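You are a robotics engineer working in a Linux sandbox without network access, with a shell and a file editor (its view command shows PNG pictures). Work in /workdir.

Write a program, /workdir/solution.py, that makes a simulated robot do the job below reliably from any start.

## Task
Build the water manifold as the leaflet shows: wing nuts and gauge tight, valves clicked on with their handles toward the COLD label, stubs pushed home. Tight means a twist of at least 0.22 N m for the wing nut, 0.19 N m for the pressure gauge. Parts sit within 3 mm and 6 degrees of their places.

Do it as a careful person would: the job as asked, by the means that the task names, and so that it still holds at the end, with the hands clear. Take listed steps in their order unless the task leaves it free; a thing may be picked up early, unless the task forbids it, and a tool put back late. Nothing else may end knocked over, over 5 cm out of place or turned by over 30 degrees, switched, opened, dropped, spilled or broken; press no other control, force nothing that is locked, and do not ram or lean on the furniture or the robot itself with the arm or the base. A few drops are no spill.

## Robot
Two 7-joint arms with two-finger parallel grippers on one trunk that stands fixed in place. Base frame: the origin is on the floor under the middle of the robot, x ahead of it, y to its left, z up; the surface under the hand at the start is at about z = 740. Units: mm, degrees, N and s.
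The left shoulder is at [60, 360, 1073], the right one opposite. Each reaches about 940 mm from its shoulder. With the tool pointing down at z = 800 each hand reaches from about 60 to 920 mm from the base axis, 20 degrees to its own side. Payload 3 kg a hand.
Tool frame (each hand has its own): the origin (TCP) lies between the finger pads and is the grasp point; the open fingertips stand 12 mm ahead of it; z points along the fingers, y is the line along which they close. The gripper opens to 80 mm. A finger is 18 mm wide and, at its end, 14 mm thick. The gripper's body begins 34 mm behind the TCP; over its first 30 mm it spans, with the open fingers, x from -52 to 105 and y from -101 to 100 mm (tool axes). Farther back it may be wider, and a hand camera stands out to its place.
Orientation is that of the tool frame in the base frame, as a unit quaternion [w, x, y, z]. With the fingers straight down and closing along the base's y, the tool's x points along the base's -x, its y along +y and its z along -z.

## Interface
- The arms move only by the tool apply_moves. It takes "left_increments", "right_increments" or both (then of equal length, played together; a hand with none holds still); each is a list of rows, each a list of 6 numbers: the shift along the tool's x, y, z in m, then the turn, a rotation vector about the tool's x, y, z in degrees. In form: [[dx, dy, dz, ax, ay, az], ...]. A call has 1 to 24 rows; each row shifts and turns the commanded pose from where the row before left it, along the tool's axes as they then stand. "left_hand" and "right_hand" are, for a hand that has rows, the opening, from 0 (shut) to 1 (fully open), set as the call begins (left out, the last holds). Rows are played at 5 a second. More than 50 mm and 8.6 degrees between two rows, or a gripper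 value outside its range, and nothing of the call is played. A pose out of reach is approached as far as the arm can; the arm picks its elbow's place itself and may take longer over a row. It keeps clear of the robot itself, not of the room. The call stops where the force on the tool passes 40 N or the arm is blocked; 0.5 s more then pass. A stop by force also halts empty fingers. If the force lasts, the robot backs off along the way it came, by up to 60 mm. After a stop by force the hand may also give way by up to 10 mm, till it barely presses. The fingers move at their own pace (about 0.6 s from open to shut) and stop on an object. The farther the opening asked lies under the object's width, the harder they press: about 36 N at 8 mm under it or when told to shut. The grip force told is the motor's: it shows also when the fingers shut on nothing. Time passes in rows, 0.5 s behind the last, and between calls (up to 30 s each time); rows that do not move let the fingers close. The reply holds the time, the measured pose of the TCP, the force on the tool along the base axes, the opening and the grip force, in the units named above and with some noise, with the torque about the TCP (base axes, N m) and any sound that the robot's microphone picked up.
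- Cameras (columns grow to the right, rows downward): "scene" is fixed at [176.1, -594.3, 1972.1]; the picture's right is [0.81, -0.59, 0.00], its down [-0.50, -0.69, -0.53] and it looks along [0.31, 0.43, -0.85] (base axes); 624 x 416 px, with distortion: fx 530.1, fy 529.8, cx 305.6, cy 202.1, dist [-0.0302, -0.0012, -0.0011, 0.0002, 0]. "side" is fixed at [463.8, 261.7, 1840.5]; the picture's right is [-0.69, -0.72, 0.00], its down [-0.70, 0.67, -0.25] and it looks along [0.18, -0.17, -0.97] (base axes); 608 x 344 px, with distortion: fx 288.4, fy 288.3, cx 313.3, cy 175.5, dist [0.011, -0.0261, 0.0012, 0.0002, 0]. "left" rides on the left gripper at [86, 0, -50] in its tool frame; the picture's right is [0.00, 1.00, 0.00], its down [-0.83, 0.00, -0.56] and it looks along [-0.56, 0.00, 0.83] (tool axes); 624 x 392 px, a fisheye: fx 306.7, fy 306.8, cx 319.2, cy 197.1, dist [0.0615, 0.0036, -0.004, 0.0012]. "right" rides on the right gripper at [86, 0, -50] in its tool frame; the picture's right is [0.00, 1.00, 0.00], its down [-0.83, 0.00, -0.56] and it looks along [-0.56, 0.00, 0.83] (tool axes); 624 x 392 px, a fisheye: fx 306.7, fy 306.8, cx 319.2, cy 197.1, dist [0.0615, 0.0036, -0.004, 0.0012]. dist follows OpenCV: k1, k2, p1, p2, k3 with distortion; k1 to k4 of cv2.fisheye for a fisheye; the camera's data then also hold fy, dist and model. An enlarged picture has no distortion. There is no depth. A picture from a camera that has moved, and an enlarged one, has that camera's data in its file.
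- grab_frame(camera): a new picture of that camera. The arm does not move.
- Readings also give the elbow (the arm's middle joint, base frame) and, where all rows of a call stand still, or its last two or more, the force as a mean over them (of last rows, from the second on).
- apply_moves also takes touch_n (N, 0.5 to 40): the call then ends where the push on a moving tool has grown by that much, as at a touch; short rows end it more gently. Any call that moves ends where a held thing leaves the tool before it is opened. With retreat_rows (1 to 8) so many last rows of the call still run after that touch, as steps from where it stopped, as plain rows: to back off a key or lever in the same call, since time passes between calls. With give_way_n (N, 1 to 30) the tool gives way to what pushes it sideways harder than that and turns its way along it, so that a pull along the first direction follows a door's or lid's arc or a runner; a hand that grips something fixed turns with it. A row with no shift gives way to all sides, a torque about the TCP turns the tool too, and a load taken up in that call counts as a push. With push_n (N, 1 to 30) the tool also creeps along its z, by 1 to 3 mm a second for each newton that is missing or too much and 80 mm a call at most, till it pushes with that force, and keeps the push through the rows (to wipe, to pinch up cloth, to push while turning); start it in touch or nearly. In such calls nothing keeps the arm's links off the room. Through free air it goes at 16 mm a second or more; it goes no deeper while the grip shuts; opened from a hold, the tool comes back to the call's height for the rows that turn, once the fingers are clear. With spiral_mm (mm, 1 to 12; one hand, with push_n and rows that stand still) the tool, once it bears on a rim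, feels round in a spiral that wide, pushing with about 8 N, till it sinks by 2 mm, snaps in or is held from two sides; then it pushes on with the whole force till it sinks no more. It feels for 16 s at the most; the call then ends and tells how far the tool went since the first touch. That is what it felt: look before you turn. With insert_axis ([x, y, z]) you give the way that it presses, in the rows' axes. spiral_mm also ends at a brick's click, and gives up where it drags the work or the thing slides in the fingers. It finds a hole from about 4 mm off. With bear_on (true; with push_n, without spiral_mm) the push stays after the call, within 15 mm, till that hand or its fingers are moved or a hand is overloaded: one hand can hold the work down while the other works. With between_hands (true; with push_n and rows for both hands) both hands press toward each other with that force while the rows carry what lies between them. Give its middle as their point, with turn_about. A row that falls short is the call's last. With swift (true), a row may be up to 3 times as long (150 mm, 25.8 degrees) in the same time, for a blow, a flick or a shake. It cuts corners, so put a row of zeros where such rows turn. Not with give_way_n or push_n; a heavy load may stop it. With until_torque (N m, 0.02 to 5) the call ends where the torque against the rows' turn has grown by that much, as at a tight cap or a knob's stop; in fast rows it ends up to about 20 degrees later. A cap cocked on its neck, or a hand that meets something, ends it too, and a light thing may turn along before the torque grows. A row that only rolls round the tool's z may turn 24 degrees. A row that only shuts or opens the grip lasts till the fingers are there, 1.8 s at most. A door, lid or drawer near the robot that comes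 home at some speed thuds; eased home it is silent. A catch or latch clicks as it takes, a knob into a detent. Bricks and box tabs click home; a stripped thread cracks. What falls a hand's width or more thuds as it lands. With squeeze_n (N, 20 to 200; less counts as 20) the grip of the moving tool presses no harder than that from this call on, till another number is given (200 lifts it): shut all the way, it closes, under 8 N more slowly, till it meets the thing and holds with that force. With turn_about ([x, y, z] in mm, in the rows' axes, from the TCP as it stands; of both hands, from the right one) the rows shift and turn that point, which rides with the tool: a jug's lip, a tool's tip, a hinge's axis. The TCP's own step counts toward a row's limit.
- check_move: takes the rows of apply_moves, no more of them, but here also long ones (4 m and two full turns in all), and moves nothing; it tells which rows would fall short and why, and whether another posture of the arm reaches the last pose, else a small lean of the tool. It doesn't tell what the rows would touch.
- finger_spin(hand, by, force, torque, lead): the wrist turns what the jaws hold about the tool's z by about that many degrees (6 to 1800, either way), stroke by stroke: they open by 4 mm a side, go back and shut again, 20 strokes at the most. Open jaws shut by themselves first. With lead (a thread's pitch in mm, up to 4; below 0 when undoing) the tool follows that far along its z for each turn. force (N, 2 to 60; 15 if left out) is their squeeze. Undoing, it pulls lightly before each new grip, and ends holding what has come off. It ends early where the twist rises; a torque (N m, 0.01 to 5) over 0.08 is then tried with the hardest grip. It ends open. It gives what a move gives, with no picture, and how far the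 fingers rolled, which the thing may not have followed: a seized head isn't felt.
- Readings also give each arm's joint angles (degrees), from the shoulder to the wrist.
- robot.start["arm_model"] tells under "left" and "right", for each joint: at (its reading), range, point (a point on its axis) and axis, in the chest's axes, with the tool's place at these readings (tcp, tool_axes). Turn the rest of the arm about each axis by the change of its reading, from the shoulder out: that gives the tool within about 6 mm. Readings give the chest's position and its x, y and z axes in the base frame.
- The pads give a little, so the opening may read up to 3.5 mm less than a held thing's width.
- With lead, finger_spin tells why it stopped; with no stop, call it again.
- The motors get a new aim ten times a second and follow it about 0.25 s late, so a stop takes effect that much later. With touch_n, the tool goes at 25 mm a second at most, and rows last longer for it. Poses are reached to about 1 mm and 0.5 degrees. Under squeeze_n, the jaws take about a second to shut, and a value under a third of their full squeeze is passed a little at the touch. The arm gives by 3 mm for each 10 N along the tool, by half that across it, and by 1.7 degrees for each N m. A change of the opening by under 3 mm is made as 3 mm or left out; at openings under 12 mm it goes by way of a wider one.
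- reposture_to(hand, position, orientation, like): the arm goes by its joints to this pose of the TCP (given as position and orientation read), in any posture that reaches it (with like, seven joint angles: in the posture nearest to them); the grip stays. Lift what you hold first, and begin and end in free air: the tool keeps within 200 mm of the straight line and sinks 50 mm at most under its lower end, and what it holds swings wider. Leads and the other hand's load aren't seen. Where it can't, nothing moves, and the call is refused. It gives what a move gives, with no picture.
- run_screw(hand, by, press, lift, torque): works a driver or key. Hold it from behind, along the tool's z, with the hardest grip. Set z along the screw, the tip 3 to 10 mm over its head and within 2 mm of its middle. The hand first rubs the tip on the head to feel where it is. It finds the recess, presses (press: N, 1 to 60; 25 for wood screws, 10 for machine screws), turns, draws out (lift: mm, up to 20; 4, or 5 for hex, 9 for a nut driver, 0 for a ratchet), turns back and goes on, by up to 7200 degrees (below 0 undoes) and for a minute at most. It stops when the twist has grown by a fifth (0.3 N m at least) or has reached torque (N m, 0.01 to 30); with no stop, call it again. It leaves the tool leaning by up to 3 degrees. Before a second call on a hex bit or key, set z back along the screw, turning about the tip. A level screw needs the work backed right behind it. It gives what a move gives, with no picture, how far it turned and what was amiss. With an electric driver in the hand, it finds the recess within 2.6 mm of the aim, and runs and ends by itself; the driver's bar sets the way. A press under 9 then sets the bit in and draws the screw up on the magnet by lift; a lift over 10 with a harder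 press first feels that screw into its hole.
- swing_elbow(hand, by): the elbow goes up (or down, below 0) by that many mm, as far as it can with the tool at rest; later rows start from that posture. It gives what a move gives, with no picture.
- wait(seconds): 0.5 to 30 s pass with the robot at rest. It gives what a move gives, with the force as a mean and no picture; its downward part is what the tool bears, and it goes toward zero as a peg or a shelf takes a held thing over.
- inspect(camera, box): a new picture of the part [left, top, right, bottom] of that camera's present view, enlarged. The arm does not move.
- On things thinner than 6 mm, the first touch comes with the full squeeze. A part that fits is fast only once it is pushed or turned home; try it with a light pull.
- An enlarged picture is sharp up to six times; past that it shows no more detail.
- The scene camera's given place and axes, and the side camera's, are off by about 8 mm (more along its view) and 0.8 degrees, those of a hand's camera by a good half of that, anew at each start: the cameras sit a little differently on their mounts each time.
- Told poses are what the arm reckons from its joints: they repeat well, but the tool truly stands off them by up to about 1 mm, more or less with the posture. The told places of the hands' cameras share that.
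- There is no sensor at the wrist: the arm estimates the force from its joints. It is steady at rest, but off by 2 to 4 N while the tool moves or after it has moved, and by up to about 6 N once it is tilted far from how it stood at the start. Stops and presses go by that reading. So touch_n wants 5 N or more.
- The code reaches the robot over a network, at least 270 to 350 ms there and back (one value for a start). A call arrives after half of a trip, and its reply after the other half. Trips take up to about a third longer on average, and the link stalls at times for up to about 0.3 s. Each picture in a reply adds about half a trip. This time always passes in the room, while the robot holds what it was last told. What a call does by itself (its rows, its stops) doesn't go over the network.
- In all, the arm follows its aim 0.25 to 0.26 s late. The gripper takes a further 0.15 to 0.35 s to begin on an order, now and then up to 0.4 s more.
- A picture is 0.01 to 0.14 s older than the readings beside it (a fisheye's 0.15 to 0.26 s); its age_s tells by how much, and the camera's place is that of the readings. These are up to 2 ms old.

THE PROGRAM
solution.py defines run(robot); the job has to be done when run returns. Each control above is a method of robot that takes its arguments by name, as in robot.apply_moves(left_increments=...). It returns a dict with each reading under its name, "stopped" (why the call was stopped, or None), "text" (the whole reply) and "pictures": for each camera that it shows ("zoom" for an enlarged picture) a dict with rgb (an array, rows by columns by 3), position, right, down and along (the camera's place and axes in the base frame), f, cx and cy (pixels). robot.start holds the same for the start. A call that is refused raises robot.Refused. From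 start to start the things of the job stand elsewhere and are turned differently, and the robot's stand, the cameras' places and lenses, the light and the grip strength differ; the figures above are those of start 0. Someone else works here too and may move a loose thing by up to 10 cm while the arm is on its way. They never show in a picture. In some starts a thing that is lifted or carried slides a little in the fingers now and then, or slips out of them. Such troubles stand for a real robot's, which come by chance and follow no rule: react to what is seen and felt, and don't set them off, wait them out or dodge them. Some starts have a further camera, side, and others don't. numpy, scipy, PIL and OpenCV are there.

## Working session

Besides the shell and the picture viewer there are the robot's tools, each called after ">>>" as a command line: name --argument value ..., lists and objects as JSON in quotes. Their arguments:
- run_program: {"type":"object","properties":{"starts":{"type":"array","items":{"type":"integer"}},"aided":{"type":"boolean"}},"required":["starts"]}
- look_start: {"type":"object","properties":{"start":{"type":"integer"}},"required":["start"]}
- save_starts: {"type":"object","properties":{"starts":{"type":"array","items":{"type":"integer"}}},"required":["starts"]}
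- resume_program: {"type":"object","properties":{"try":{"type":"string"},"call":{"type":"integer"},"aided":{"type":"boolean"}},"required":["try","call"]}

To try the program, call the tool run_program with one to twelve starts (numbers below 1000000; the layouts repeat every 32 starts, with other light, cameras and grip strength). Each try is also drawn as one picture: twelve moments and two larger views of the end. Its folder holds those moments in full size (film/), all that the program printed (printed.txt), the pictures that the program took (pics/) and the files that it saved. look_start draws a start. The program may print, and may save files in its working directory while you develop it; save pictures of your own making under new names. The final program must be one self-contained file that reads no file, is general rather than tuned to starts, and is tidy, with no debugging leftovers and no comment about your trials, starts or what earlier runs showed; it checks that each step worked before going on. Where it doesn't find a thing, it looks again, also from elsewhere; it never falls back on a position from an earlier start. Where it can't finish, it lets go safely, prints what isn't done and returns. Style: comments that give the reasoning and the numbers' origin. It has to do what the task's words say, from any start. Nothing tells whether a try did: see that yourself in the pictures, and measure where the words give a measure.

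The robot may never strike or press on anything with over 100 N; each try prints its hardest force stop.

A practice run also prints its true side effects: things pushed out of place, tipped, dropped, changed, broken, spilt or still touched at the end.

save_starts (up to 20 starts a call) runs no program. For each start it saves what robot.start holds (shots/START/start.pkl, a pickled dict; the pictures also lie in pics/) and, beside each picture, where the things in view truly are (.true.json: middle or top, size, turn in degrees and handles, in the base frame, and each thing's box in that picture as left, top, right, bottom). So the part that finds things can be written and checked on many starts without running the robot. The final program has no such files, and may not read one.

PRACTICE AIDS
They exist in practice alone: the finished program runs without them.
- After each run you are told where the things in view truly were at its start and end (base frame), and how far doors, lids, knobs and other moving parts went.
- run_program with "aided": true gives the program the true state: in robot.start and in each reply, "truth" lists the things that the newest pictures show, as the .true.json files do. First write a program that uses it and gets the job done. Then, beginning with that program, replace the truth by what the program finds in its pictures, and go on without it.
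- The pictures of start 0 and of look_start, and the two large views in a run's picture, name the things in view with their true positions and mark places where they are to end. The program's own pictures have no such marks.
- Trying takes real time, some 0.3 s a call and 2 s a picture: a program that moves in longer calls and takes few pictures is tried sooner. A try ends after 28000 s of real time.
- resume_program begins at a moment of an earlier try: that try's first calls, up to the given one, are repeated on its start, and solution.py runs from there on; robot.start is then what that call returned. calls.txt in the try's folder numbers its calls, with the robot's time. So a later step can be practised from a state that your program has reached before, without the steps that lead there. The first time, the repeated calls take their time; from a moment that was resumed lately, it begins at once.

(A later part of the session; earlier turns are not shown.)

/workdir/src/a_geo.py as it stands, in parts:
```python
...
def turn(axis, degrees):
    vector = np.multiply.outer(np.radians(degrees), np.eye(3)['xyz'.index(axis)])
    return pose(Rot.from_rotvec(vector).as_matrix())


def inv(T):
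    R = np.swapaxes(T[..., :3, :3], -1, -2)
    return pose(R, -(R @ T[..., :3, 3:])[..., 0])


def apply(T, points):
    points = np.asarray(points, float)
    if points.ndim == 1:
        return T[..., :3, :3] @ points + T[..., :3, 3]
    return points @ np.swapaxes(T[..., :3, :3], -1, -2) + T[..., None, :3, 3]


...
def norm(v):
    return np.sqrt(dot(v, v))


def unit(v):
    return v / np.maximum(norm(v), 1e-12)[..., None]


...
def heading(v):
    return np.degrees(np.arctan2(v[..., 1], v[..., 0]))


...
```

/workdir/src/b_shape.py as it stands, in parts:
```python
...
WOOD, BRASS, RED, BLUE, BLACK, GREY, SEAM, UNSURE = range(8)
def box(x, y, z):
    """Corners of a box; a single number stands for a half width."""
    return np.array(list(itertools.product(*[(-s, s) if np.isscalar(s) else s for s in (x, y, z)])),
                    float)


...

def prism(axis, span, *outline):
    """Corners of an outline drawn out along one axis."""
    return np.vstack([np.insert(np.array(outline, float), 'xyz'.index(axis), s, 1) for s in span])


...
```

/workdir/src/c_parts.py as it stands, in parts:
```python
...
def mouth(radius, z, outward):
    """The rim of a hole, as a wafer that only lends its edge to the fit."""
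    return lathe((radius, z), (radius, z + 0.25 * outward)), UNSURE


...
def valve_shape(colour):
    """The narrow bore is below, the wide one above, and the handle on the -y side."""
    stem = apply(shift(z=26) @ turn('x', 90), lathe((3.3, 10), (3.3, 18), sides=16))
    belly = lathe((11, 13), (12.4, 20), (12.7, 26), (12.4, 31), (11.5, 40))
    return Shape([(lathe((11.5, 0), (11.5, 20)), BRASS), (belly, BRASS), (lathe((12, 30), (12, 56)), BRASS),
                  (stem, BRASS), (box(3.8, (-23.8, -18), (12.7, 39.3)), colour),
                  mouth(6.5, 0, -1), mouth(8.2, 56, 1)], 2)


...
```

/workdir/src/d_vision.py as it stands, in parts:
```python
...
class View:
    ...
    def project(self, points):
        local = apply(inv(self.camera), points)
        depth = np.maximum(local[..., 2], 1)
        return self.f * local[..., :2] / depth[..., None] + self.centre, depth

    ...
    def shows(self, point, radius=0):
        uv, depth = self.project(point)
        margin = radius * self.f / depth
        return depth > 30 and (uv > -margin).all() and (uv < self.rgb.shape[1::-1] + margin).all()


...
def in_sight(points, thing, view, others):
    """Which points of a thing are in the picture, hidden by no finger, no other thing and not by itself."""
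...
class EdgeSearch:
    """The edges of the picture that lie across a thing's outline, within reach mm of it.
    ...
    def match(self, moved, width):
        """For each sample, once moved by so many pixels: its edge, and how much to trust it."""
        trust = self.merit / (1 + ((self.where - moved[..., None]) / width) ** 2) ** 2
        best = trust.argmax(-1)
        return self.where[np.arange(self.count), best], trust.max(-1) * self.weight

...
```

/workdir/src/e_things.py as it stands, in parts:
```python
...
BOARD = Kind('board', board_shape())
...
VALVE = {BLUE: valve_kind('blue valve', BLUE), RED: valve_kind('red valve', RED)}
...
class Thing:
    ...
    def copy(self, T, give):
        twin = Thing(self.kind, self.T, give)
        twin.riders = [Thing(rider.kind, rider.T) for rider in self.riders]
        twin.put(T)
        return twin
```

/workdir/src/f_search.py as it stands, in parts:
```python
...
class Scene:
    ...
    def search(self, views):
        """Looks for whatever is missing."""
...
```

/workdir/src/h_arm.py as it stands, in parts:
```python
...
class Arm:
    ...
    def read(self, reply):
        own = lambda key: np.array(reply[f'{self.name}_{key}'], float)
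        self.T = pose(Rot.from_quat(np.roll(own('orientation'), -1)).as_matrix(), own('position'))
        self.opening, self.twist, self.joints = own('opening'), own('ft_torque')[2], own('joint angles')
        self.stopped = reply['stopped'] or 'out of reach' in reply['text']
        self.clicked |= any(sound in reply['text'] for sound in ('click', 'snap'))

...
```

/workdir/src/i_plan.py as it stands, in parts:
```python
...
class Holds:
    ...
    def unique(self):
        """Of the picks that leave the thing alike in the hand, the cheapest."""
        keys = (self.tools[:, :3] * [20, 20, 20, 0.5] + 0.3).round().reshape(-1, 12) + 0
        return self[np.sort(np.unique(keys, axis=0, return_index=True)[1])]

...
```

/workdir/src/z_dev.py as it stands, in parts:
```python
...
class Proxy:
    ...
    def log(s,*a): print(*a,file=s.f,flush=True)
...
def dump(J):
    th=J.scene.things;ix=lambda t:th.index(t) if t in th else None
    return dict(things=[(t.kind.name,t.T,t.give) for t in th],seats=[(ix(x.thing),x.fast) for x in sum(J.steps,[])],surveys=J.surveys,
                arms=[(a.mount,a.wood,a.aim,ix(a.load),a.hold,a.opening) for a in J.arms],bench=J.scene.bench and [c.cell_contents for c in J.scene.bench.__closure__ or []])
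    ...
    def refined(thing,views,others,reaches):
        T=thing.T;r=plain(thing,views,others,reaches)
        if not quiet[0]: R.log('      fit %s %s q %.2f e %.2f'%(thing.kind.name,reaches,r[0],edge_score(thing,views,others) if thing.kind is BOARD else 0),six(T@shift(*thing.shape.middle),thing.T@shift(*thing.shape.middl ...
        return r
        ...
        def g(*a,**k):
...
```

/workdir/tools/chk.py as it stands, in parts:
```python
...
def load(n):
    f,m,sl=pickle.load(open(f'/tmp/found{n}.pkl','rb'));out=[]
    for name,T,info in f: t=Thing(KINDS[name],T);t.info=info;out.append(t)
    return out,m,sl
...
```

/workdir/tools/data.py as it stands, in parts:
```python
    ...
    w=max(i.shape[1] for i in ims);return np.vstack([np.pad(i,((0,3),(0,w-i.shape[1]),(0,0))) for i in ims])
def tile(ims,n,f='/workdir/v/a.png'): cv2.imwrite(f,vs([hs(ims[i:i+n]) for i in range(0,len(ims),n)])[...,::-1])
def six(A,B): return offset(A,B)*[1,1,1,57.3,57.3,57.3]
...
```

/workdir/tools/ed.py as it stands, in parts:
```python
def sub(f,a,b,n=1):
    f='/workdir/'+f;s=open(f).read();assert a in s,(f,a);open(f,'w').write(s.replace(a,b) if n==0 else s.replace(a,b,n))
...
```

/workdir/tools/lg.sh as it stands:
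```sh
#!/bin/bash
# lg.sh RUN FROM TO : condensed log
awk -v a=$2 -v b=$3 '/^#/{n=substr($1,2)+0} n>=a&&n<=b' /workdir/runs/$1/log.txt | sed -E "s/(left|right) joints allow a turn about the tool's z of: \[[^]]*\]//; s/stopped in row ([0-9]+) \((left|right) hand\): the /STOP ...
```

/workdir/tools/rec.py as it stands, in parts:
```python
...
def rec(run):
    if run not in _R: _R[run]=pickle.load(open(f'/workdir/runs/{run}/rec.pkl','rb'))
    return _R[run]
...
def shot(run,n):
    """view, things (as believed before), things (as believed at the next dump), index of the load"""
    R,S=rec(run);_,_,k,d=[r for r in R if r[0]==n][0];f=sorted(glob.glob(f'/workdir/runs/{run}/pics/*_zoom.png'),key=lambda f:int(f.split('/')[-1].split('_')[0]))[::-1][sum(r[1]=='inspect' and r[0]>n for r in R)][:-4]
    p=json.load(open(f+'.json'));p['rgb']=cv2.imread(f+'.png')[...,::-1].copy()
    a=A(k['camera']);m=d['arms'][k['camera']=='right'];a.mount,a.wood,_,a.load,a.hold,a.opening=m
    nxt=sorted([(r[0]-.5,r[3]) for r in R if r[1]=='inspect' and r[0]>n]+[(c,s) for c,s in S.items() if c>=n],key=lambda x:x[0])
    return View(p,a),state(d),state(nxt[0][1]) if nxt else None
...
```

```bash
cd /workdir && grep -n "def draw" -A22 tools/chk.py; grep -n "def tile" -A10 tools/*.py | head -30; cat > /tmp/h.py <<'E'
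exec(open('/workdir/tools/rec.py').read())
def crop(run,n,x,y,over=True,size=400,rad=38):
    v,th,nx=shot(run,n);th=nx or th;b=[t for t in th if t.kind is BOARD][0]
    t=min([t for t in b.riders if 'valve' in t.kind.name],key=lambda t:norm((inv(b.T)@t.T)[:2,3]-[x,y]))
    others=[o for o in th if o is not t]
    s,f=refined(t.copy(t.T,np.array([1,1,1.5,.02,.02,.15])),[v],others,(5,2))
    c,d=v.project(apply(f.T,[0,-6,28]));r=rad*v.f/d;k=size/(2*r)
    M=np.array([[k,0,size/2-k*c[0]],[0,k,size/2-k*c[1]]])
    im=cv2.warpAffine(v.rgb,M,(size,size),flags=cv2.INTER_CUBIC);im2=im.copy()
    es=EdgeSearch(f,v,others,1,f.middle);uv=v.project(es.points)[0]*k+M[:,2]
    for p in uv: cv2.circle(im2,tuple((p*16).astype(int)),16,(0,255,0),-1,cv2.LINE_AA,4)
    o=inv(b.T)@f.T
    cv2.putText(im2,'%d %.1f %s'%(n,heading(o[:3,0]),np.round(o[:3,3]-[x,y,52],1)),(4,16),0,.5,(0,0,0),1)
    return im,im2
if __name__=='x' and ARGS:
    ims=[crop(ARGS[0],int(n),int(ARGS[1]),int(ARGS[2])) for n in ARGS[3:]]
    cv2.imwrite('/workdir/v/a.png',np.hstack([np.vstack(i) for i in ims])[...,::-1])
E
python3 /tmp/h.py 033_start116 -25 -42 552 556 597 604
```

```text
tools/base.py:26:def tile(ims,n,f='/workdir/v/a.png'): cv2.imwrite(f,vs([hs(ims[i:i+n]) for i in range(0,len(ims),n)])[...,::-1])
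tools/base.py-27-def six(A,B): return offset(A,B)*[1,1,1,57.3,57.3,57.3]
tools/base.py-28-def loadpics(run):
tools/base.py-29-    out={}
tools/base.py-30-    for f in sorted(glob.glob(f'/workdir/runs/{run}/pics/*zoom*.json')):
tools/base.py-31-        if 'true' in f: continue
tools/base.py-32-        d=json.load(open(f));d['rgb']=cv2.imread(f[:-5]+'.png')[...,::-1].copy();out[f.split('/')[-1][:-5]]=d
tools/base.py-33-    return out
--
tools/data.py:33:def tile(ims,n,f='/workdir/v/a.png'): cv2.imwrite(f,vs([hs(ims[i:i+n]) for i in range(0,len(ims),n)])[...,::-1])
tools/data.py-34-def six(A,B): return offset(A,B)*[1,1,1,57.3,57.3,57.3]
tools/data.py-35-def ortho(views,z=742,res=2,lo=(250,-750),hi=(1150,750)):
tools/data.py-36-    X,Y=np.meshgrid(np.arange(hi[0],lo[0],-res),np.arange(hi[1],lo[1],-res),indexing='ij');P=np.stack([X,Y,X*0+z],-1).astype(float)
tools/data.py-37-    acc=np.zeros(X.shape+(3,));W=np.zeros(X.shape)+1e-9
tools/data.py-38-    for v in views:
tools/data.py-39-        uv,d=v.project(P);w=sample(v.free,uv)*(unit(v.camera[:3,3]-P)[...,2])**30;acc+=sample(v.rgb,uv)*w[...,None];W+=w
tools/data.py-40-    return (acc/W[...,None]).astype(np.uint8)
tools/data.py-41-PAL=np.array([[200,170,120],[255,220,0],[255,0,0],[0,60,255],[0,0,0],[160,200,200],[0,160,0]],float)
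tools/data.py-42-def classes(m): return np.clip(np.tensordot(np.moveaxis(m[:6],0,-1),PAL[:6],1)*(1-m[6][...,None]*.8)+m[6][...,None]*PAL[6]*.8,0,255).astype(np.uint8)
```

View /workdir/v/a.png

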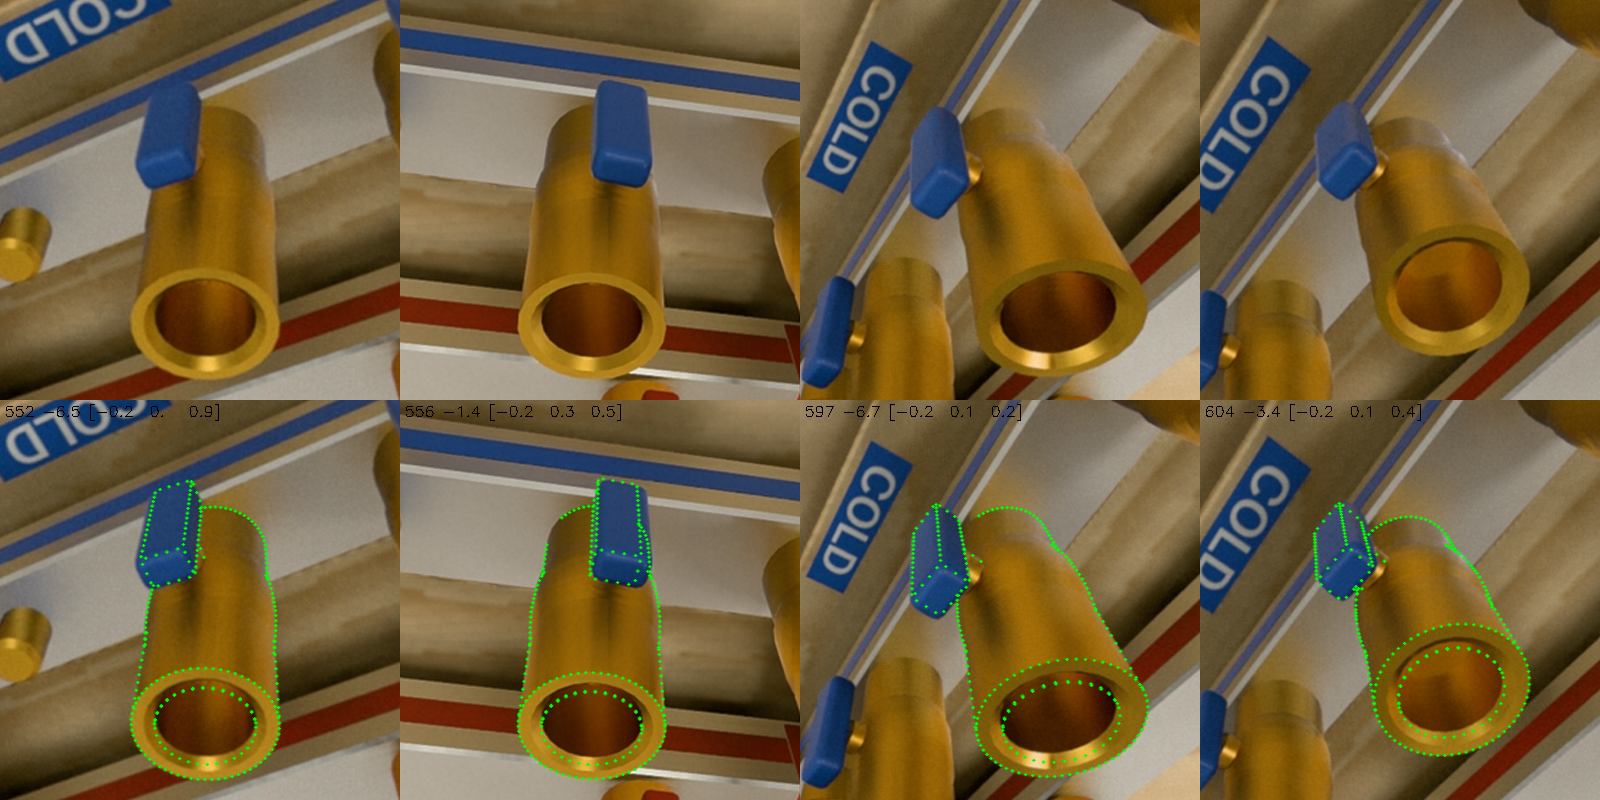

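```bash
cd /workdir && cat > /tmp/h2.py <<'E'
exec(open('/workdir/tools/rec.py').read())
from scipy.optimize import minimize
D=[]
for run in ['033_start116','033_start98','033_start114','033_start102']:
    R,S=rec(run);L=open(f'/workdir/runs/{run}/log.txt').read()
    first=min(int(m[1]) for m in re.finditer(r'== insert @(\d+).*?valve \d',L))
    for r in R:
        n=r[0]
        if r[1]!='inspect' or n<first: continue
        v,th,nx=shot(run,n);th=nx or th;b=[t for t in th if t.kind is BOARD][0]
        for t in b.riders:
            if 'valve' in t.kind.name and v.shows(t.middle,-25):
                others=[o for o in th if o is not t]
                P=apply(t.T,t.shape.skin[np.isin(t.shape.colour,[RED,BLUE])][:60]);vis=in_sight(P,t,v,others).mean()
                if vis<.45: continue
                s,f=refined(t.copy(t.T,np.array([1,1,1.5,.02,.02,.15])),[v],others,(5,2));o=inv(b.T)@f.T
                if s<.4: continue
                c,d=v.project(apply(f.T,[0,-21,26]))
                col=RED if 'red' in t.kind.name else BLUE
                r_=int(22*v.f/d);x0,y0=np.maximum(c.astype(int)-r_,0)
                D.append(dict(run=run,n=n,x=round(o[0,3]/25)*25,col=col,cam=v.camera,f=v.f,cen=v.centre-[x0,y0],T=f.T,B=b.T,scale=v.f/d,
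                   m=v.maps[col][y0:y0+2*r_,x0:x0+2*r_].copy(),rgb=v.rgb[y0:y0+2*r_,x0:x0+2*r_].copy(),free=v.free[y0:y0+2*r_,x0:x0+2*r_].copy()))
pickle.dump(D,open('/tmp/handles.pkl','wb'));print(len(D),np.percentile([d['scale'] for d in D],[0,25,50,75,100]))
E
python3 /tmp/h2.py
```

```text
340 [0.82 1.11 1.99 2.71 4.98]
```

```bash
cd /workdir && cat > /tmp/h3.py <<'E'
exec(open('/workdir/tools/rec.py').read())
from scipy.optimize import minimize
D=[d for d in pickle.load(open('/tmp/handles.pkl','rb')) if d['scale']>2.2];print(len(D))
for d in D:
    sm=cv2.GaussianBlur(d['rgb'].astype(np.float32),(0,0),1.0);d['g']=[cv2.Sobel(sm,-1,*k)/8 for k in((1,0),(0,1))]
def sph(n=3):
    a=np.linspace(0,np.pi/2,n+1);return np.unique(np.array([[np.cos(u)*np.cos(v),np.sin(u)*np.cos(v),np.sin(v)] for u in a for v in a]).round(6),axis=0)
SP=sph()
def corners(p):
    w,y0,y1,z0,z1,r=p;c=np.array([0,(y0+y1)/2,(z0+z1)/2]);h=np.array([w,(y1-y0)/2,(z1-z0)/2])-r
    return np.vstack([c+s*(h+r*SP) for s in itertools.product((1,-1),repeat=3)])
def sil(d,C,yaw):
    L=apply(inv(d['cam'])@d['T']@turn('z',yaw),C);uv=(d['f']*L[:,:2]/L[:,2:]+d['cen']).astype(np.float32)
    h=cv2.convexHull(uv)[:,0];h=np.vstack([h,h[:1]]);s=np.r_[0,np.cumsum(norm(np.diff(h,axis=0)))];t=np.linspace(0,s[-1],81)
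    P=np.c_[np.interp(t,s,h[:,0]),np.interp(t,s,h[:,1])];return (P[1:]+P[:-1])/2,unit(np.diff(P,axis=0))[:,::-1]*[1,-1]
from scipy.ndimage import map_coordinates as mc
def score(d,C,yaw):
    P,N=sil(d,C,yaw);g=[np.stack([mc(a[...,c],P[:,::-1].T,order=1) for c in range(3)],1) for a in d['g']]
    s=norm(g[0]*N[:,:1]+g[1]*N[:,1:]);return (s/(s+15)).mean()
p=np.array([4.6,-24.5,-18,12,40,1.5]);Y=np.zeros(len(D))
for it in range(4):
    C=corners(p)
    for i,d in enumerate(D):
        ys=Y[i]+np.linspace(-1,1,17)*(8 if it==0 else 2);Y[i]=ys[np.argmax([score(d,C,y) for y in ys])]
    r=minimize(lambda p:-np.mean([score(d,corners(p),y) for d,y in list(zip(D,Y))[::2]]),p,method='Powell',options=dict(xtol=.03,ftol=1e-3,maxiter=2));p=r.x;print(p.round(2).tolist(),r.fun,flush=True)
for d,y in zip(D,Y): d['yaw']=heading((inv(d['B'])@d['T'])[:3,0])+y
for run in sorted({d['run'] for d in D}):
    for x in (-75,-25,25,-50,50): print(run,x,' '.join('%d:%.1f'%(d['n'],d['yaw']) for d in D if d['run']==run and d['x']==x))
E
time python3 /tmp/h3.py
```

```text
146
[4.72, -24.21, -17.66, 12.86, 40.29, 1.48] -0.5311434151682242
[4.76, -24.15, -17.56, 12.69, 40.3, 1.57] -0.5386498577614225
[4.77, -24.14, -17.46, 12.58, 40.13, 1.61] -0.5405869972669649
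[4.78, -24.12, -17.39, 12.44, 40.03, 1.65] -0.5419299132725643
033_start102 -75 455:0.4 542:0.4 550:0.4 552:0.7 555:0.3 557:0.3 559:0.1 562:0.7 609:1.6 615:1.2 711:0.8 725:0.6 763:1.4
033_start102 -25 550:-7.6 562:0.1 609:1.3 615:0.4 617:1.5 625:1.3 725:1.1
033_start102 25 615:-7.7 625:0.7
033_start102 -50 423:-0.6 552:-0.3 615:0.4 617:0.6 620:0.1 625:0.7 652:1.2 670:-1.3 703:0.1 711:-0.4 725:-0.1 763:0.7 777:0.8
033_start102 50 660:-0.3 733:-2.7 747:-2.9 749:-0.1 755:-3.1 761:-0.3
033_start114 -75 389:-1.0 448:1.0 454:-1.1 456:-1.5
033_start114 -25 454:3.2 456:2.6 610:-0.1 612:-0.5
033_start114 25 489:-2.3
033_start114 -50 422:-0.0 454:-0.7 456:-0.3 514:1.3 588:0.2 596:-5.3 626:0.2 641:0.3
033_start114 50 522:-0.9 596:-0.8 610:-0.1 612:-0.0 618:0.0 624:-1.0
033_start116 -75 453:-0.9 544:-1.6 552:-0.8 556:-0.7 582:-1.2 614:-0.2 648:-3.3 678:-4.2 693:-3.8 695:-4.0 701:-3.6
033_start116 -25 552:-5.0 556:-4.4 590:-5.2 595:-3.9 597:-5.2 599:-5.5 601:-5.4 604:-4.7 614:-4.8 648:-5.4 678:-4.3 693:-8.1 695:-7.9 701:-7.7
033_start116 25 590:-3.9 604:-0.7 612:0.6 678:0.0 693:-0.2 695:0.4 701:-0.0
033_start116 -50 412:-3.0 546:-3.8 552:-3.7 556:-2.3 614:-2.3 648:-2.4 656:-2.3 670:-2.3 723:-2.3
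033_start116 50 517:-1.0 592:-2.3 654:-0.8 693:-0.8 695:0.4 701:0.2 709:-0.5 723:-0.5
033_start98 -75 463:0.3 602:2.8 608:3.6 643:2.8 676:2.2 709:2.1 782:-0.7
033_start98 -25 608:-1.1 637:-0.2 643:-2.8 674:-2.5 709:-2.6 782:-2.8 797:-1.9
033_start98 25 643:-2.5 767:-3.7 773:-3.1 797:-3.3
033_start98 -50 499:-0.0 565:2.4 643:0.6 653:1.1 668:0.8 676:0.2 709:0.2 717:-4.5 782:0.5
033_start98 50 573:0.2 600:0.8 717:-0.0 731:-2.4 767:-0.4 773:1.8
real	0m9.273s
user	0m8.905s
sys	0m0.136s
```

```bash
cd /workdir && cat /tmp/pull.py; tools/lg.sh 033_start116 608 703
```

```text
def experiment(J,R):
    push=J.push;n=[0];insert=J.insert;bring=J.bring;flipped=[]
    def pull(arm,what):
        F=[]
        def note(): F.append(round(R.rec[-1][3][arm.name+'_wrist_force'][2],1))
        arm.play(arm.rows([shift(z=1)@arm.aim],1.5)+[[0.]*6]*3);note()
        for d in (3,3,3,-3,-3): arm.play(arm.rows([shift(z=d)@arm.aim],1.5)+[[0.]*6]*3);note()
        R.log('PULL TEST',what,F);print('pull',what,F)
    def tested(arm,most):
        push(arm,most)
        if arm.load and arm.load.kind in STUB.values():
            n[0]+=1;what='flipped' if arm.load in flipped else 'plain'
            if n[0]<=2 and lean_of(arm.aim)<7 and 'turned' not in n and what=='plain':
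                n.append('turned');what='turned';c=apply(arm.aim@inv(arm.hold),[0,0,0]);q=arm.reach.winding(arm.aim)
                def to(w,dz=0):
                    d=w-arm.reach.winding(arm.aim);k=int(abs(d)//8)+1
                    arm.move(*[shift(*c)@turn('z',d*i/k)@shift(*-c)@arm.aim for i in range(1,k+1)],touch_n=15)
                def dz(z): arm.move(shift(z=z)@arm.aim,stride=4,touch_n=15)
                arm.rest(2)
                for k in range(2):
                    J.let_go(arm,34);to(-95);arm.rest(opening=0);arm.rest(2);dz(14);to(95);dz(-14);to(-95) if k else None
                arm.load=thing[0];to(q);push(arm,most)
            pull(arm,what);arm.clicked=False;push(arm,most)
    thing=[None]
    def ins(move):
        thing[0]=move.thing;insert(move)
        if move.thing.kind in STUB.values() and n[0]==3:
            J.push=lambda arm,most:(push(arm,35),print('hard press',arm.T[2,3].round(1)))
            try: J.press(move.seat)
            finally: J.push=tested
    def br(seats):
        if n[0]==3 and not flipped:
            t=[t for t in J.scene.loose() if t.kind is seats[0].kind][0];t.T=t.T@shift(z=90)@turn('y',180);flipped.append(t)
        bring(seats)
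    J.push=tested;J.insert=ins;J.bring=br;J.run()
 fit blue stub (10, 5) q 0.67 [-1.4 -1.4 1.6 0.3 -0.4 -2.2]
 fit blue stub (6, 3) q 0.67 [ 0.7 0.9 1.1 0 -0.1 -15.7]
 fit blue stub (6, 3) q 0.66 [-0.6 -0.4 1.1 0 -0.1 -8.6]
#609 t 1476.8 r n7 d47 a12 touch_n: 8, hand: 0.32 p [ 774 -192.9 831 ] F [ 0.9 -0.3 1.5] Mz 0.03 o 25.2 
#610 t 1478.2 r n1 d0 a0 hand: 0.0 p [ 774 -192.9 831.2] F [ 0.7 -0.4 1.6] Mz 0.03 o 15.2 
== insert @610 t 1478 right blue stub at [ 775 -193 794.3] lean 0/0 to [410.1 -15.9 829.5] cold stub 1 cost 0.8
#611 t 1482.3 r n16 d518 a38 p [408.6 -18.2 960 ] F [ 0.5 -1.6 0.5] Mz -0.06 o 15.2 
 fit blue stub (3, 2) q 0.68 [ 0 -0.9 0.5 0.3 -0.4 0.2]
 fit blue stub (6, 3) q 0.68 [ 0.1 -1.3 0.8 0.6 -0.4 1.5]
 fit board (6, 3) q 0.38 e 0.58 [ 1.3 -0.5 1 0.1 -0.3 -0.1]
#613 cpu 1.0 t 1485.8 r n3 d26 a1 touch_n: 8 p [410.9 -15.1 937.2] F [ 1.4 -0.6 1.9] Mz 0.12 o 15.2 
 fit blue stub (3, 2) q 0.70 [0 -0.2 0 -0.1 0 -1.1]
 fit blue stub (6, 3) q 0.69 [-0.1 0.2 -0.3 -0.3 0 -3.7]
 fit board (3,) q 0.36 e 0.59 [-0.3 -0.6 1.3 0.4 -0.4 0 ]
 fit blue valve (2,) q 0.51 [-0.3 0 -0.1 0 0.1 -0.3]
#615 t 1489.4 r n16 d31 a0 touch_n: 8 p [410.1 -16 928.4] F [ 0.9 -1.3 1.3] Mz -0.04 o 15.2 STOP8 force
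#616 t 1508.0 r n1 d0 a0 push_n: 12, spiral_mm: 4, insert_axis: [0.0, 0.0, 1.0] p [409.7 -15.9 909.3] F [ 1.9 -1.2 7.4] Mz 0.05 o 15.2 the right tool went since the first touch: [-0.4, -0.3, -1.7]
== push @616 t 1508 right 
#617 t 1509.8 r n6 d10 a0 touch_n: 13.0 p [409.7 -15.3 909.3] F [ 2.8 -1.4 1.9] Mz 0.00 o 15.2 STOP5 force
#618 t 1512.3 r n11 d21 a0 touch_n: 26 p [409.6 -14.9 909.1] F [0.7 0.6 3.3] Mz 0.01 o 15.2 STOP8 force
#619 t 1513.5 r n2 d0 a0 p [409.2 -15.5 908.9] F [2 2.1 0.5] Mz -0.03 o 15.2 
#620 t 1514.9 r n1 d0 a0 hand: 0.42 p [409 -16.3 908.2] F [ 0.2 -0.9 0.4] Mz 0.00 o 34.2 
#621 t 1518.5 r n14 d2 a107 touch_n: 15 p [410.9 -15.9 908.8] F [ 0.2 -1.2 0.7] Mz 0.13 o 34.2 
#622 t 1520.1 r n1 d0 a0 hand: 0.0 p [410.9 -15.9 908.7] F [ 0.3 -1.1 0.4] Mz 0.12 o 15.2 
#623 t 1521.3 r n2 d0 a0 p [410.9 -15.9 908.7] F [ 0.4 -1.2 0.6] Mz 0.12 o 15.2 
#624 t 1523.0 r n4 d14 a0 touch_n: 15 p [410.8 -15.9 922.8] F [ 1.5 -0.2 -0.9] Mz -0.12 o 15.2 
#625 t 1528.6 r n24 d3 a190 touch_n: 15 p [409.3 -16.9 922.9] F [ 1 -0.6 0.6] Mz -0.17 o 15.2 
#626 t 1530.2 r n4 d14 a0 touch_n: 15 p [409.4 -16.7 908.8] F [ 0.6 -1.7 3.1] Mz -0.13 o 15.2 
#627 t 1531.6 r n1 d0 a0 hand: 0.42 p [409.3 -16.8 908.8] F [ 0.4 -1.7 1.9] Mz -0.13 o 34.2 
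#628 t 1537.2 r n24 d3 a190 touch_n: 15 p [410 -15.4 908.9] F [-0.2 -0.8 0.4] Mz 0.11 o 34.2 
#629 t 1538.8 r n1 d0 a0 hand: 0.0 p [410 -15.4 908.8] F [-0.1 -0.8 0.5] Mz 0.10 o 15.2 
#630 t 1540.0 r n2 d0 a0 p [410 -15.4 908.8] F [-0.1 -0.8 0.5] Mz 0.10 o 15.2 
#631 t 1541.6 r n4 d14 a0 touch_n: 15 p [409.9 -15.9 922.5] F [ 0.8 -0.6 -1 ] Mz 0.15 o 15.2 
#632 t 1547.5 r n24 d3 a190 touch_n: 15 p [409 -16.8 922.6] F [ 2.8 -0.2 0.8] Mz -0.18 o 15.2 
#633 t 1549.0 r n4 d14 a0 touch_n: 15 p [409.1 -16.6 908.9] F [ 1.5 -0.7 0.6] Mz 0.07 o 15.2 
#634 t 1554.7 r n24 d3 a190 touch_n: 15 p [410.3 -15.5 909.1] F [ 0.5 -0.4 0.5] Mz -0.16 o 15.2 
#635 t 1558.3 r n14 d2 a107 touch_n: 15 p [409 -15.3 908.9] F [ 2.4 -2.3 -0.6] Mz -0.05 o 15.2 
== push @635 t 1558 right 
#636 t 1560.2 r n6 d10 a0 touch_n: 13.0 p [409.1 -15 908.7] F [ 2 -1.7 1.3] Mz -0.07 o 15.2 STOP5 force
#637 t 1562.6 r n11 d21 a0 touch_n: 26 p [409.3 -14 908.6] F [2 0 3.6] Mz -0.05 o 15.2 STOP8 force
#638 t 1564.2 r n4 d1 a0 p [408.8 -14.9 908.7] F [2.7 1.5 1.7] Mz -0.05 o 15.2 
#639 t 1566.0 r n5 d3 a0 p [408.7 -14.7 911.8] F [ 1.7 0.6 -0.5] Mz -0.12 o 15.2 
#640 t 1567.8 r n5 d3 a0 p [408.5 -14.7 914.9] F [2 0.2 0 ] Mz 0.00 o 15.2 
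#641 t 1569.6 r n5 d3 a0 p [408.6 -14.6 917.8] F [ 1.4 0.3 -0.3] Mz 0.01 o 15.2 
#642 t 1571.4 r n5 d3 a0 p [408.6 -14.7 915.7] F [ 1.2 -0.6 0.9] Mz 0.00 o 15.2 
#643 t 1573.2 r n5 d3 a0 p [408.6 -14.4 912 ] F [ 1.6 -0.7 1.6] Mz 0.03 o 15.2 
PULL TEST turned [1.7, -0.5, 0.0, -0.3, 0.9, 1.6]
== push @643 t 1573 right 
#644 t 1575.6 r n6 d10 a0 touch_n: 13.0 p [409.2 -14.1 908.6] F [ 1.1 -0.9 2.1] Mz 0.08 o 15.2 STOP6 force
#645 t 1578.0 r n11 d21 a0 touch_n: 26 p [409.3 -14.4 908.5] F [2.2 0.2 3.2] Mz 0.07 o 15.2 STOP8 force
#646 t 1579.3 r n1 d0 a0 hand: 0.32 p [408 -15.1 907.8] F [ 1.3 -0.1 0.8] Mz 0.07 o 25.2 
#647 t 1581.2 r n5 d48 a0 p [407.8 -15 955.7] F [ 0.4 -0.9 0 ] Mz 0.05 o 25.2 
 fit board (6, 3) q 0.43 e 0.61 [-0.3 -0.1 1.2 0.2 -0.4 0 ]
 fit blue stub (5, 2) q 0.73 [-0.3 -1 1.8 0.4 0 2.8]
== pick @648 t 1581 right red stub at [ 789.1 -236.5 794 ] lean 0/0 to [478.7 39.3 829.2] hot stub 1 cost 1.4
#649 cpu 1.0 t 1586.7 r n15 d459 a41 hand: 1.0 p [ 787.9 -237.9 876.6] F [ 0.5 -0.6 1.8] Mz 0.01 o 79.6 
== see_loose @649 t 1587 right 
 fit red stub (10, 5) q 0.71 [-1.1 -1.2 1.8 0.6 -0.5 -7.5]
 fit red stub (6, 3) q 0.69 [ 0.5 0.9 0.9 0 -0.1 -15.1]
 fit red stub (6, 3) q 0.71 [-0.7 -0.5 1.1 0 -0.1 5.3]
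#651 t 1591.5 r n6 d47 a6 touch_n: 8, hand: 0.32 p [ 787.9 -236.5 831.5] F [ 1 -0.9 1.6] Mz 0.15 o 25.6 
#652 t 1592.9 r n1 d0 a0 hand: 0.0 p [ 787.8 -236.4 831.4] F [ 1.1 -1 1.6] Mz 0.14 o 15.2 
== insert @652 t 1593 right red stub at [ 788.4 -237 794.4] lean 0/0 to [478.7 39.3 829.2] hot stub 1 cost 0.7
#653 t 1597.1 r n17 d531 a35 p [477.2 39.3 956.5] F [ 0 -1.5 1.6] Mz 0.01 o 15.2 
 fit red stub (3, 2) q 0.70 [0 -1.4 0.1 0.3 -0.2 0 ]
 fit red stub (6, 3) q 0.71 [ 0 -1.7 0.3 0.5 -0.1 0.6]
 fit board (6, 3) q 0.45 e 0.54 [ 0.2 0 0.3 0.3 -0.3 0.1]
#655 t 1600.4 r n3 d20 a0 touch_n: 8 p [477.8 40.1 938.1] F [ 1.2 -1.7 2.3] Mz -0.12 o 15.2 
 fit red stub (3, 2) q 0.71 [-0.1 0 -0.3 -0.2 -0.1 -1.1]
 fit red stub (6, 3) q 0.71 [-0.1 0.4 -0.6 -0.5 -0.1 -4.9]
 fit board (3,) q 0.42 e 0.58 [-0.3 -0.4 0.9 0.1 -0.3 0.1]
 fit red valve (2,) q 0.49 [ 0.4 0.7 0.2 -0.2 0.7 -0.5]
#657 t 1605.8 r n16 d32 a0 touch_n: 8 p [478.8 41.7 912 ] F [ 0 -1.9 2.5] Mz -0.21 o 15.2 STOP16 force
== push @657 t 1606 right 
#658 t 1607.8 r n6 d10 a0 touch_n: 13.0 p [479 41.9 911.5] F [ 0 -1.8 2.2] Mz -0.24 o 15.2 STOP6 force
#659 t 1610.3 r n11 d21 a0 touch_n: 26 p [479.3 42.3 911.5] F [0.9 0.1 1.5] Mz -0.25 o 15.2 STOP9 force
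#660 t 1611.9 r n4 d1 a0 p [478.7 41.8 912.1] F [1.1 0.5 0.3] Mz -0.23 o 15.2 
#661 t 1613.7 r n5 d3 a0 p [478.7 41.9 914.8] F [ 1.1 -0.6 0.3] Mz -0.15 o 15.2 
#662 t 1615.6 r n5 d3 a0 p [478.6 41.9 917.7] F [ 0.5 -0.7 -0.2] Mz -0.14 o 15.2 
#663 t 1617.4 r n5 d3 a0 p [478.7 41.6 920.7] F [ 1.1 -0.5 0 ] Mz -0.10 o 15.2 
#664 t 1619.2 r n5 d3 a0 p [478.7 41.8 918.3] F [ 0.7 -0.9 0.9] Mz -0.12 o 15.2 
#665 t 1621.0 r n5 d3 a0 p [478.8 42.2 915.2] F [ 1.5 -0.8 1.1] Mz -0.10 o 15.2 
PULL TEST plain [0.3, 0.3, -0.2, 0.0, 0.9, 1.1]
== push @665 t 1621 right 
#666 t 1623.0 r n6 d10 a0 touch_n: 13.0 p [479.4 42.1 911 ] F [-0.4 -1.6 13.2] Mz -0.06 o 15.2 
#667 t 1626.1 r n11 d21 a0 touch_n: 26 p [479.8 43.9 898.3] F [-3.9 -2.4 30 ] Mz -0.01 o 15.4 
#668 t 1628.4 r n1 d0 a0 hand: 0.32 p [479.5 43.7 898.6] F [ 0.3 -1.4 0.8] Mz -0.06 o 25.2 
#669 t 1630.2 r n5 d72 a0 p [479.1 41.1 956.2] F [ 1.2 -0.1 0.4] Mz -0.15 o 25.2 
 fit board (6, 3) q 0.41 e 0.57 [ 0 -0.1 0.8 0 -0.2 0 ]
 fit red stub (5, 2) q 0.74 [ 0.4 -0.5 1.4 0.3 0.8 -1.3]
== pick @670 t 1630 right blue stub at [ 802.5 -280.4 794.1] lean 0/0 to [453.1 -44.5 828.6] cold stub 2 cost 1.4
#671 cpu 1.0 t 1635.3 r n14 d469 a36 hand: 1.0 p [ 802.7 -280 877.5] F [ 2.2 -1.1 1.5] Mz 0.03 o 80.0 
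== see_loose @671 t 1635 right 
 fit blue stub (10, 5) q 0.71 [-1 -1.2 1.8 0.6 -0.4 -7.6]
 fit blue stub (6, 3) q 0.69 [ 0.4 0.9 1 0 -0.1 -27.1]
 fit blue stub (6, 3) q 0.68 [-0.6 -0.3 1.1 0 -0.2 26.5]
#673 t 1640.1 r n6 d49 a7 touch_n: 8, hand: 0.32 p [ 801.2 -280.6 830.7] F [0.9 0.1 2.3] Mz 0.07 o 25.4 
#674 t 1641.3 r n1 d0 a0 hand: 0.0 p [ 801.2 -280.7 830.8] F [ 0.9 -0.1 2.4] Mz 0.08 o 15.2 
== insert @674 t 1641 right blue stub at [ 801.8 -280.7 794.3] lean 5/5 to [453.1 -44.5 828.6] cold stub 2 cost 0.8
#675 t 1645.7 r n18 d576 a26 p [ 452.7 -43.3 1027.2] F [ 0.4 -0.8 1.3] Mz 0.03 o 15.2 
 fit blue stub (3, 2) q 0.69 [-0.3 -0.2 0 -0.2 -0.4 0.5]
 fit blue stub (6, 3) q 0.69 [-0.3 -0.1 0 -0.2 -0.4 1.2]
 fit board (6, 3) q 0.43 e 0.56 [-0.7 0.1 0.6 0.2 -0.4 -0.2]
#677 cpu 1.4 t 1652.4 r n5 d92 a1 touch_n: 8 p [451.3 -44.6 937.3] F [-0.2 -1 2.2] Mz 0.05 o 15.2 
 fit blue stub (3, 2) q 0.68 [-0.1 -1 0.7 0.8 0.1 0.3]
 fit blue stub (6, 3) q 0.71 [-0.2 -2.3 1.6 1.8 0.1 0.5]
 fit board (3,) q 0.43 e 0.61 [-0.2 0 0.6 0.5 -0.5 0.1]
 fit blue valve (2,) q 0.48 [ 0 0.1 0.2 0 0.5 -1.3]
#679 t 1656.2 r n16 d32 a1 touch_n: 8 p [452.3 -43.5 927.9] F [ 1.5 -2 2.2] Mz -0.05 o 15.2 STOP8 force
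#680 t 1674.7 r n1 d0 a0 push_n: 12, spiral_mm: 4, insert_axis: [0.08, 0.0, 1.0] p [451.8 -43.5 908.8] F [ 0.8 -2.6 9.1] Mz -0.02 o 15.2 the right tool went since the first touch: [-0.7, -0.1, -1.9]
== push @680 t 1675 right 
#681 t 1676.6 r n6 d10 a0 touch_n: 13.0 p [451.5 -43 908.8] F [ 1.9 -2.3 1.9] Mz -0.03 o 15.2 STOP6 force
#682 t 1678.9 r n11 d21 a0 touch_n: 26 p [451.6 -43 908.7] F [1.4 0.1 2.1] Mz -0.16 o 15.2 STOP8 force
#683 t 1680.5 r n4 d1 a0 p [450.8 -43.2 908.8] F [2.9 0.2 0.5] Mz -0.16 o 15.2 
#684 t 1682.3 r n5 d3 a0 p [451.1 -43 912.3] F [ 0.3 -0.2 0 ] Mz -0.06 o 15.2 
#685 t 1684.2 r n5 d3 a0 p [450.7 -43 915.3] F [0.7 0 0.5] Mz -0.03 o 15.2 
#686 t 1686.0 r n5 d3 a0 p [451.1 -43.5 918 ] F [ 0.3 -0.2 0.5] Mz -0.14 o 15.2 
#687 t 1687.8 r n5 d3 a0 p [451 -43.3 915.6] F [ 0 -0.3 1.9] Mz -0.07 o 15.2 
#688 t 1689.6 r n5 d3 a0 p [450.6 -43.3 912.8] F [2.7 0.1 3.1] Mz -0.04 o 15.2 
PULL TEST plain [0.5, 0.0, 0.5, 0.5, 1.9, 3.1]
== push @688 t 1690 right 
#689 t 1691.8 r n6 d10 a0 touch_n: 13.0 p [451.2 -43.2 908.9] F [ 1.4 -1 3 ] Mz -0.07 o 15.2 STOP6 force
#690 t 1694.3 r n11 d21 a0 touch_n: 26 p [451.7 -42.8 908.5] F [0.9 1.4 2.3] Mz -0.15 o 15.2 STOP8 force
#691 t 1695.7 r n1 d0 a0 hand: 0.32 p [450.8 -44.2 908 ] F [ 0.3 -1.1 1.2] Mz -0.04 o 25.2 
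#692 t 1697.6 r n5 d50 a0 p [450.6 -43.9 957.9] F [ 0.4 -0.1 0 ] Mz 0.11 o 25.2 
 fit board (6, 3) q 0.43 e 0.61 [-0.2 -0.3 0.7 0.3 -0.5 -0.1]
 fit blue stub (5, 2) q 0.70 [-0.3 -1.6 2.3 0.2 0.3 -5.1]
== press @693 t 1698 cold stub 2
#694 cpu 1.3 t 1700.5 r n2 d1 a6 hand: 1.0 p [452 -44.2 958.1] F [ 0.4 -0.8 0.2] Mz 0.01 o 80.0 
 fit board (6, 3) q 0.43 e 0.59 [-0.1 -0.2 0.8 0.4 -0.5 0 ]
 fit blue stub (5, 2) q 0.69 [-0.1 -1 0.2 0.5 0.3 -3.1]
#696 cpu 1.1 t 1705.9 r n8 d28 a0 touch_n: 8, hand: 0.0 p [451.5 -44.1 930.6] F [ 0.8 -1.5 3.7] Mz 0.03 o 0.0 
== push @696 t 1706 right 
#697 t 1707.9 r n7 d14 a0 touch_n: 17.5 p [452.6 -43.9 930.7] F [ 1.1 -0.7 1.9] Mz 0.02 o 0.0 STOP6 force
#698 t 1710.7 r n14 d28 a0 touch_n: 35 p [454.4 -41.7 930.7] F [-0.1 -1.5 1 ] Mz 0.00 o 0.0 STOP10 force
#699 t 1712.3 r n4 d28 a0 p [454.9 -42.1 958.7] F [ 0.9 -1.4 0.9] Mz 0.10 o 0.0 
#700 t 1714.1 r n1 d0 a0 hand: 1.0 p [454.9 -42.1 958.6] F [ 1 -1.4 0.8] Mz 0.10 o 80.0 
 fit board (6, 3) q 0.43 e 0.60 [-0.5 -0.1 0.5 0.3 -0.4 0 ]
 fit blue stub (5, 2) q 0.69 [ 0.1 -1.1 0.1 0.2 0.3 2.2]
== pick @701 t 1714 right red stub at [ 829.5 -368.7 793.7] lean 10/10 to [561.6 -16.7 829 ] hot stub 2 cost 1.8
#702 cpu 1.3 t 1719.7 r n15 d512 a29 hand: 1.0 p [ 828.7 -369 877.5] F [ 0.6 -0.2 0 ] Mz 0.08 o 80.0 
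== see_loose @702 t 1720 right 
 fit red stub (10, 5) q 0.71 [-1 -0.4 1.7 1.4 -1.1 -2.3]
 fit red stub (6, 3) q 0.69 [ 0 0 0.8 0 -0.1 -4.7]
 fit red stub (6, 3) q 0.69 [-0.9 -0.2 0.7 0 -0.1 25.6]
```

```bash
cd /workdir && cat > /tmp/sp.py <<'E'
import re,glob,sys
for f in sorted(glob.glob('/workdir/runs/03[1-9]*/log.txt')+glob.glob('/workdir/runs/0[4-9]*/log.txt')):
    if sys.argv[1:] and not any(a in f for a in sys.argv[1:]): continue
    L=open(f).read().split('\n');cur='';prev=None;n=0;out=[]
    for l in L:
        if l.startswith('== insert'): cur=re.search(r'lean (\S+) to .*?\] (.*) cost',l);cur=cur[2]+' lean '+cur[1];n+=1
        m=re.match(r'#(\d+) .*?t ([\d.]+) .* p \[(.*?)\] F \[(.*?)\]',l)
        if m:
            if 'spiral' in l:
                p=[float(x) for x in m[3].split()];q=[float(x) for x in prev[3].split()]
                out.append('  #%s %s %.1fs moved %s %s'%(m[1],cur,float(m[2])-float(prev[2]),[round(a-b,1) for a,b in zip(p,q)],re.split(r'q \[.*?\]',l)[1][:110]))
            prev=m
    print(f.split('/')[-2],n,'inserts');print('\n'.join(out))
E
python3 /tmp/sp.py
```

```text
031_start72 5 inserts

031_start74 17 inserts
  #551 cold stub 1 lean 0/0 3.3s moved [1.4, 0.5, -17.1]  right joints allow a turn about the tool's z of: [180.0, -200.0] the right tool went since the first touch: [
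  #592 cold stub 2 lean 0/0 3.6s moved [0.0, 0.0, -17.9]  right joints allow a turn about the tool's z of: [220.0, -170.0] the right tool went since the first touch: [
  #621 hot stub 2 lean 0/0 3.1s moved [0.7, 0.9, -17.3]  right joints allow a turn about the tool's z of: [220.0, -160.0] the right tool went since the first touch: [
031_start84 8 inserts

031_start93 5 inserts
  #84 wing nut at the closed end lean 45/45 5.9s moved [-1.3, -1.3, -4.8]  right joints allow a turn about the tool's z of: [240.0, -160.0] the right tool went since the first touch: [
032_start105 17 inserts
  #989 cold stub 1 lean 0/0 18.3s moved [-0.3, -0.1, -17.0]  right joints allow a turn about the tool's z of: [190.0, -190.0] the right tool went since the first touch: [
  #1018 cold stub 2 lean 5/5 3.3s moved [0.6, 1.1, -17.4]  right joints allow a turn about the tool's z of: [170.0, -200.0] the right tool went since the first touch: [
032_start72 17 inserts
  #451 cold valve 2 lean 1/1 9.1s moved [-2.0, 1.0, -4.0]  left joints allow a turn about the tool's z of: [160.0, -250.0] the left tool went since the first touch: [-2
  #576 hot stub 1 lean 0/0 3.4s moved [0.6, -1.3, -17.4]  left joints allow a turn about the tool's z of: [160.0, -170.0] the left tool went since the first touch: [0.
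  #606 hot stub 2 lean 5/5 3.8s moved [0.3, 0.9, -17.6]  right joints allow a turn about the tool's z of: [150.0, -210.0] the right tool went since the first touch: [
032_start84 11 inserts
  #127 wing nut at the closed end lean 45/45 7.2s moved [-0.4, 0.2, -4.4]  left joints allow a turn about the tool's z of: [120.0, -270.0] the left tool went since the first touch: [-0
032_start93 17 inserts
  #84 wing nut at the closed end lean 45/45 6.1s moved [-0.4, -1.1, -6.3]  right joints allow a turn about the tool's z of: [240.0, -160.0] the right tool went since the first touch: [
  #488 hot stub 1 lean 0/0 3.9s moved [-0.2, 0.4, -17.7]  right joints allow a turn about the tool's z of: [80.0, -280.0] the right tool went since the first touch: [-
  #523 cold stub 1 lean 0/0 4.0s moved [-0.8, 0.9, -17.8]  right joints allow a turn about the tool's z of: [90.0, -300.0] the right tool went since the first touch: [-
  #552 cold stub 2 lean 5/5 3.2s moved [0.8, -0.1, -17.3]  right joints allow a turn about the tool's z of: [90.0, -300.0] the right tool went since the first touch: [0
033_start102 19 inserts
  #132 wing nut at the closed end lean 45/45 7.5s moved [-0.3, 1.2, -6.5]  left joints allow a turn about the tool's z of: [100.0, -260.0] the left tool went since the first touch: [-0
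033_start114 16 inserts
  #312 gauge lean 1/0 17.6s moved [-1.3, 2.6, -3.6]  left joints allow a turn about the tool's z of: [200.0, -180.0] the left tool went since the first touch: [-1
  #575 cold stub 1 lean 0/0 4.7s moved [1.9, -0.7, -18.0]  right joints allow a turn about the tool's z of: [170.0, -200.0] the right tool went since the first touch: [
  #628 cold stub 2 lean 0/0 2.9s moved [0.3, 0.7, -17.3]  right joints allow a turn about the tool's z of: [170.0, -200.0] the right tool went since the first touch: [
033_start116 17 inserts
  #36 cold manifold lean 0/0 2.8s moved [-1.5, -0.6, -6.3]  left joints allow a turn about the tool's z of: [260.0, -140.0] the left tool went since the first touch: [-1
  #41 cold manifold lean 0/0 9.9s moved [-0.7, 1.9, -9.3]  left joints allow a turn about the tool's z of: [260.0, -140.0] the left tool went since the first touch: [-0
  #616 cold stub 1 lean 0/0 18.6s moved [-0.4, 0.1, -19.1]  right joints allow a turn about the tool's z of: [170.0, -190.0] the right tool went since the first touch: [
  #680 cold stub 2 lean 5/5 18.5s moved [-0.5, 0.0, -19.1]  right joints allow a turn about the tool's z of: [170.0, -160.0] the right tool went since the first touch: [
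033_start98 16 inserts
  #655 hot stub 1 lean 15/15 3.8s moved [-0.2, 0.1, -17.2]  right joints allow a turn about the tool's z of: [150.0, -210.0] the right tool went since the first touch: [
  #784 cold stub 2 lean 0/0 3.7s moved [0.2, 0.6, -17.7]  right joints allow a turn about the tool's z of: [150.0, -210.0] the right tool went since the first touch: [
```

```bash
cd /workdir && cp -r src old/src_2250 && cat > /tmp/e.py <<'E'
exec(open('/workdir/tools/ed.py').read())
sub(B,'''def prism(axis''','''def rounded(corners, radius):
    """Corners of a box with its edges rounded off."""
    signs = np.sign(corners - corners.mean(0))[:, None]
    eighth = unit(np.array([steps for steps in itertools.product(range(4), repeat=3) if sum(steps) == 3], float))
    return np.vstack(corners[:, None] + radius * signs * (eighth - 1))


def prism(axis''')
sub(C,'''(stem, BRASS), (box(3.8, (-23.8, -18), (12.7, 39.3)), colour),
                  mouth(6.5, 0, -1), mouth(8.2, 56, 1)], 2)''','''(stem, BRASS), (rounded(box(4.8, (-24.1, -17.4), (12.4, 40)), 1.6), colour),
                  mouth(6.5, 0, -1), mouth(9.7, 56, 1)], 2)''')
E
python3 /tmp/e.py; cat tools/ed.py; cat > /tmp/t.py <<'E'
exec(open('/workdir/tools/rec.py').read())
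s=VALVE[RED].shape;print(len(s.planes),len(s.edge),s.first,(s.edge_colour==RED).sum(),(s.sharp&(s.edge_colour==RED)).sum(),s.length[s.sharp&(s.edge_colour==RED)].sum())
E
python3 /tmp/t.py;  python3 /tmp/h.py 033_start116 -25 -42 552 556 597 604
```

```text
def sub(f,a,b,n=1):
    f='/workdir/'+f;s=open(f).read();assert a in s,(f,a);open(f,'w').write(s.replace(a,b) if n==0 else s.replace(a,b,n))
def between(f,a,b,new):
    f='/workdir/'+f;s=open(f).read();i=s.index(a);j=s.index(b,i);open(f,'w').write(s[:i]+new+s[j:])
A,B,C,D,E,F,G,H,I,J,Z=['src/%s.py'%x for x in'a_geo b_shape c_parts d_vision e_things f_search g_kin h_arm i_plan j_job z_dev'.split()]
398 2018 [  0  34 164 198 216 330 364] 448 152 274.4
```

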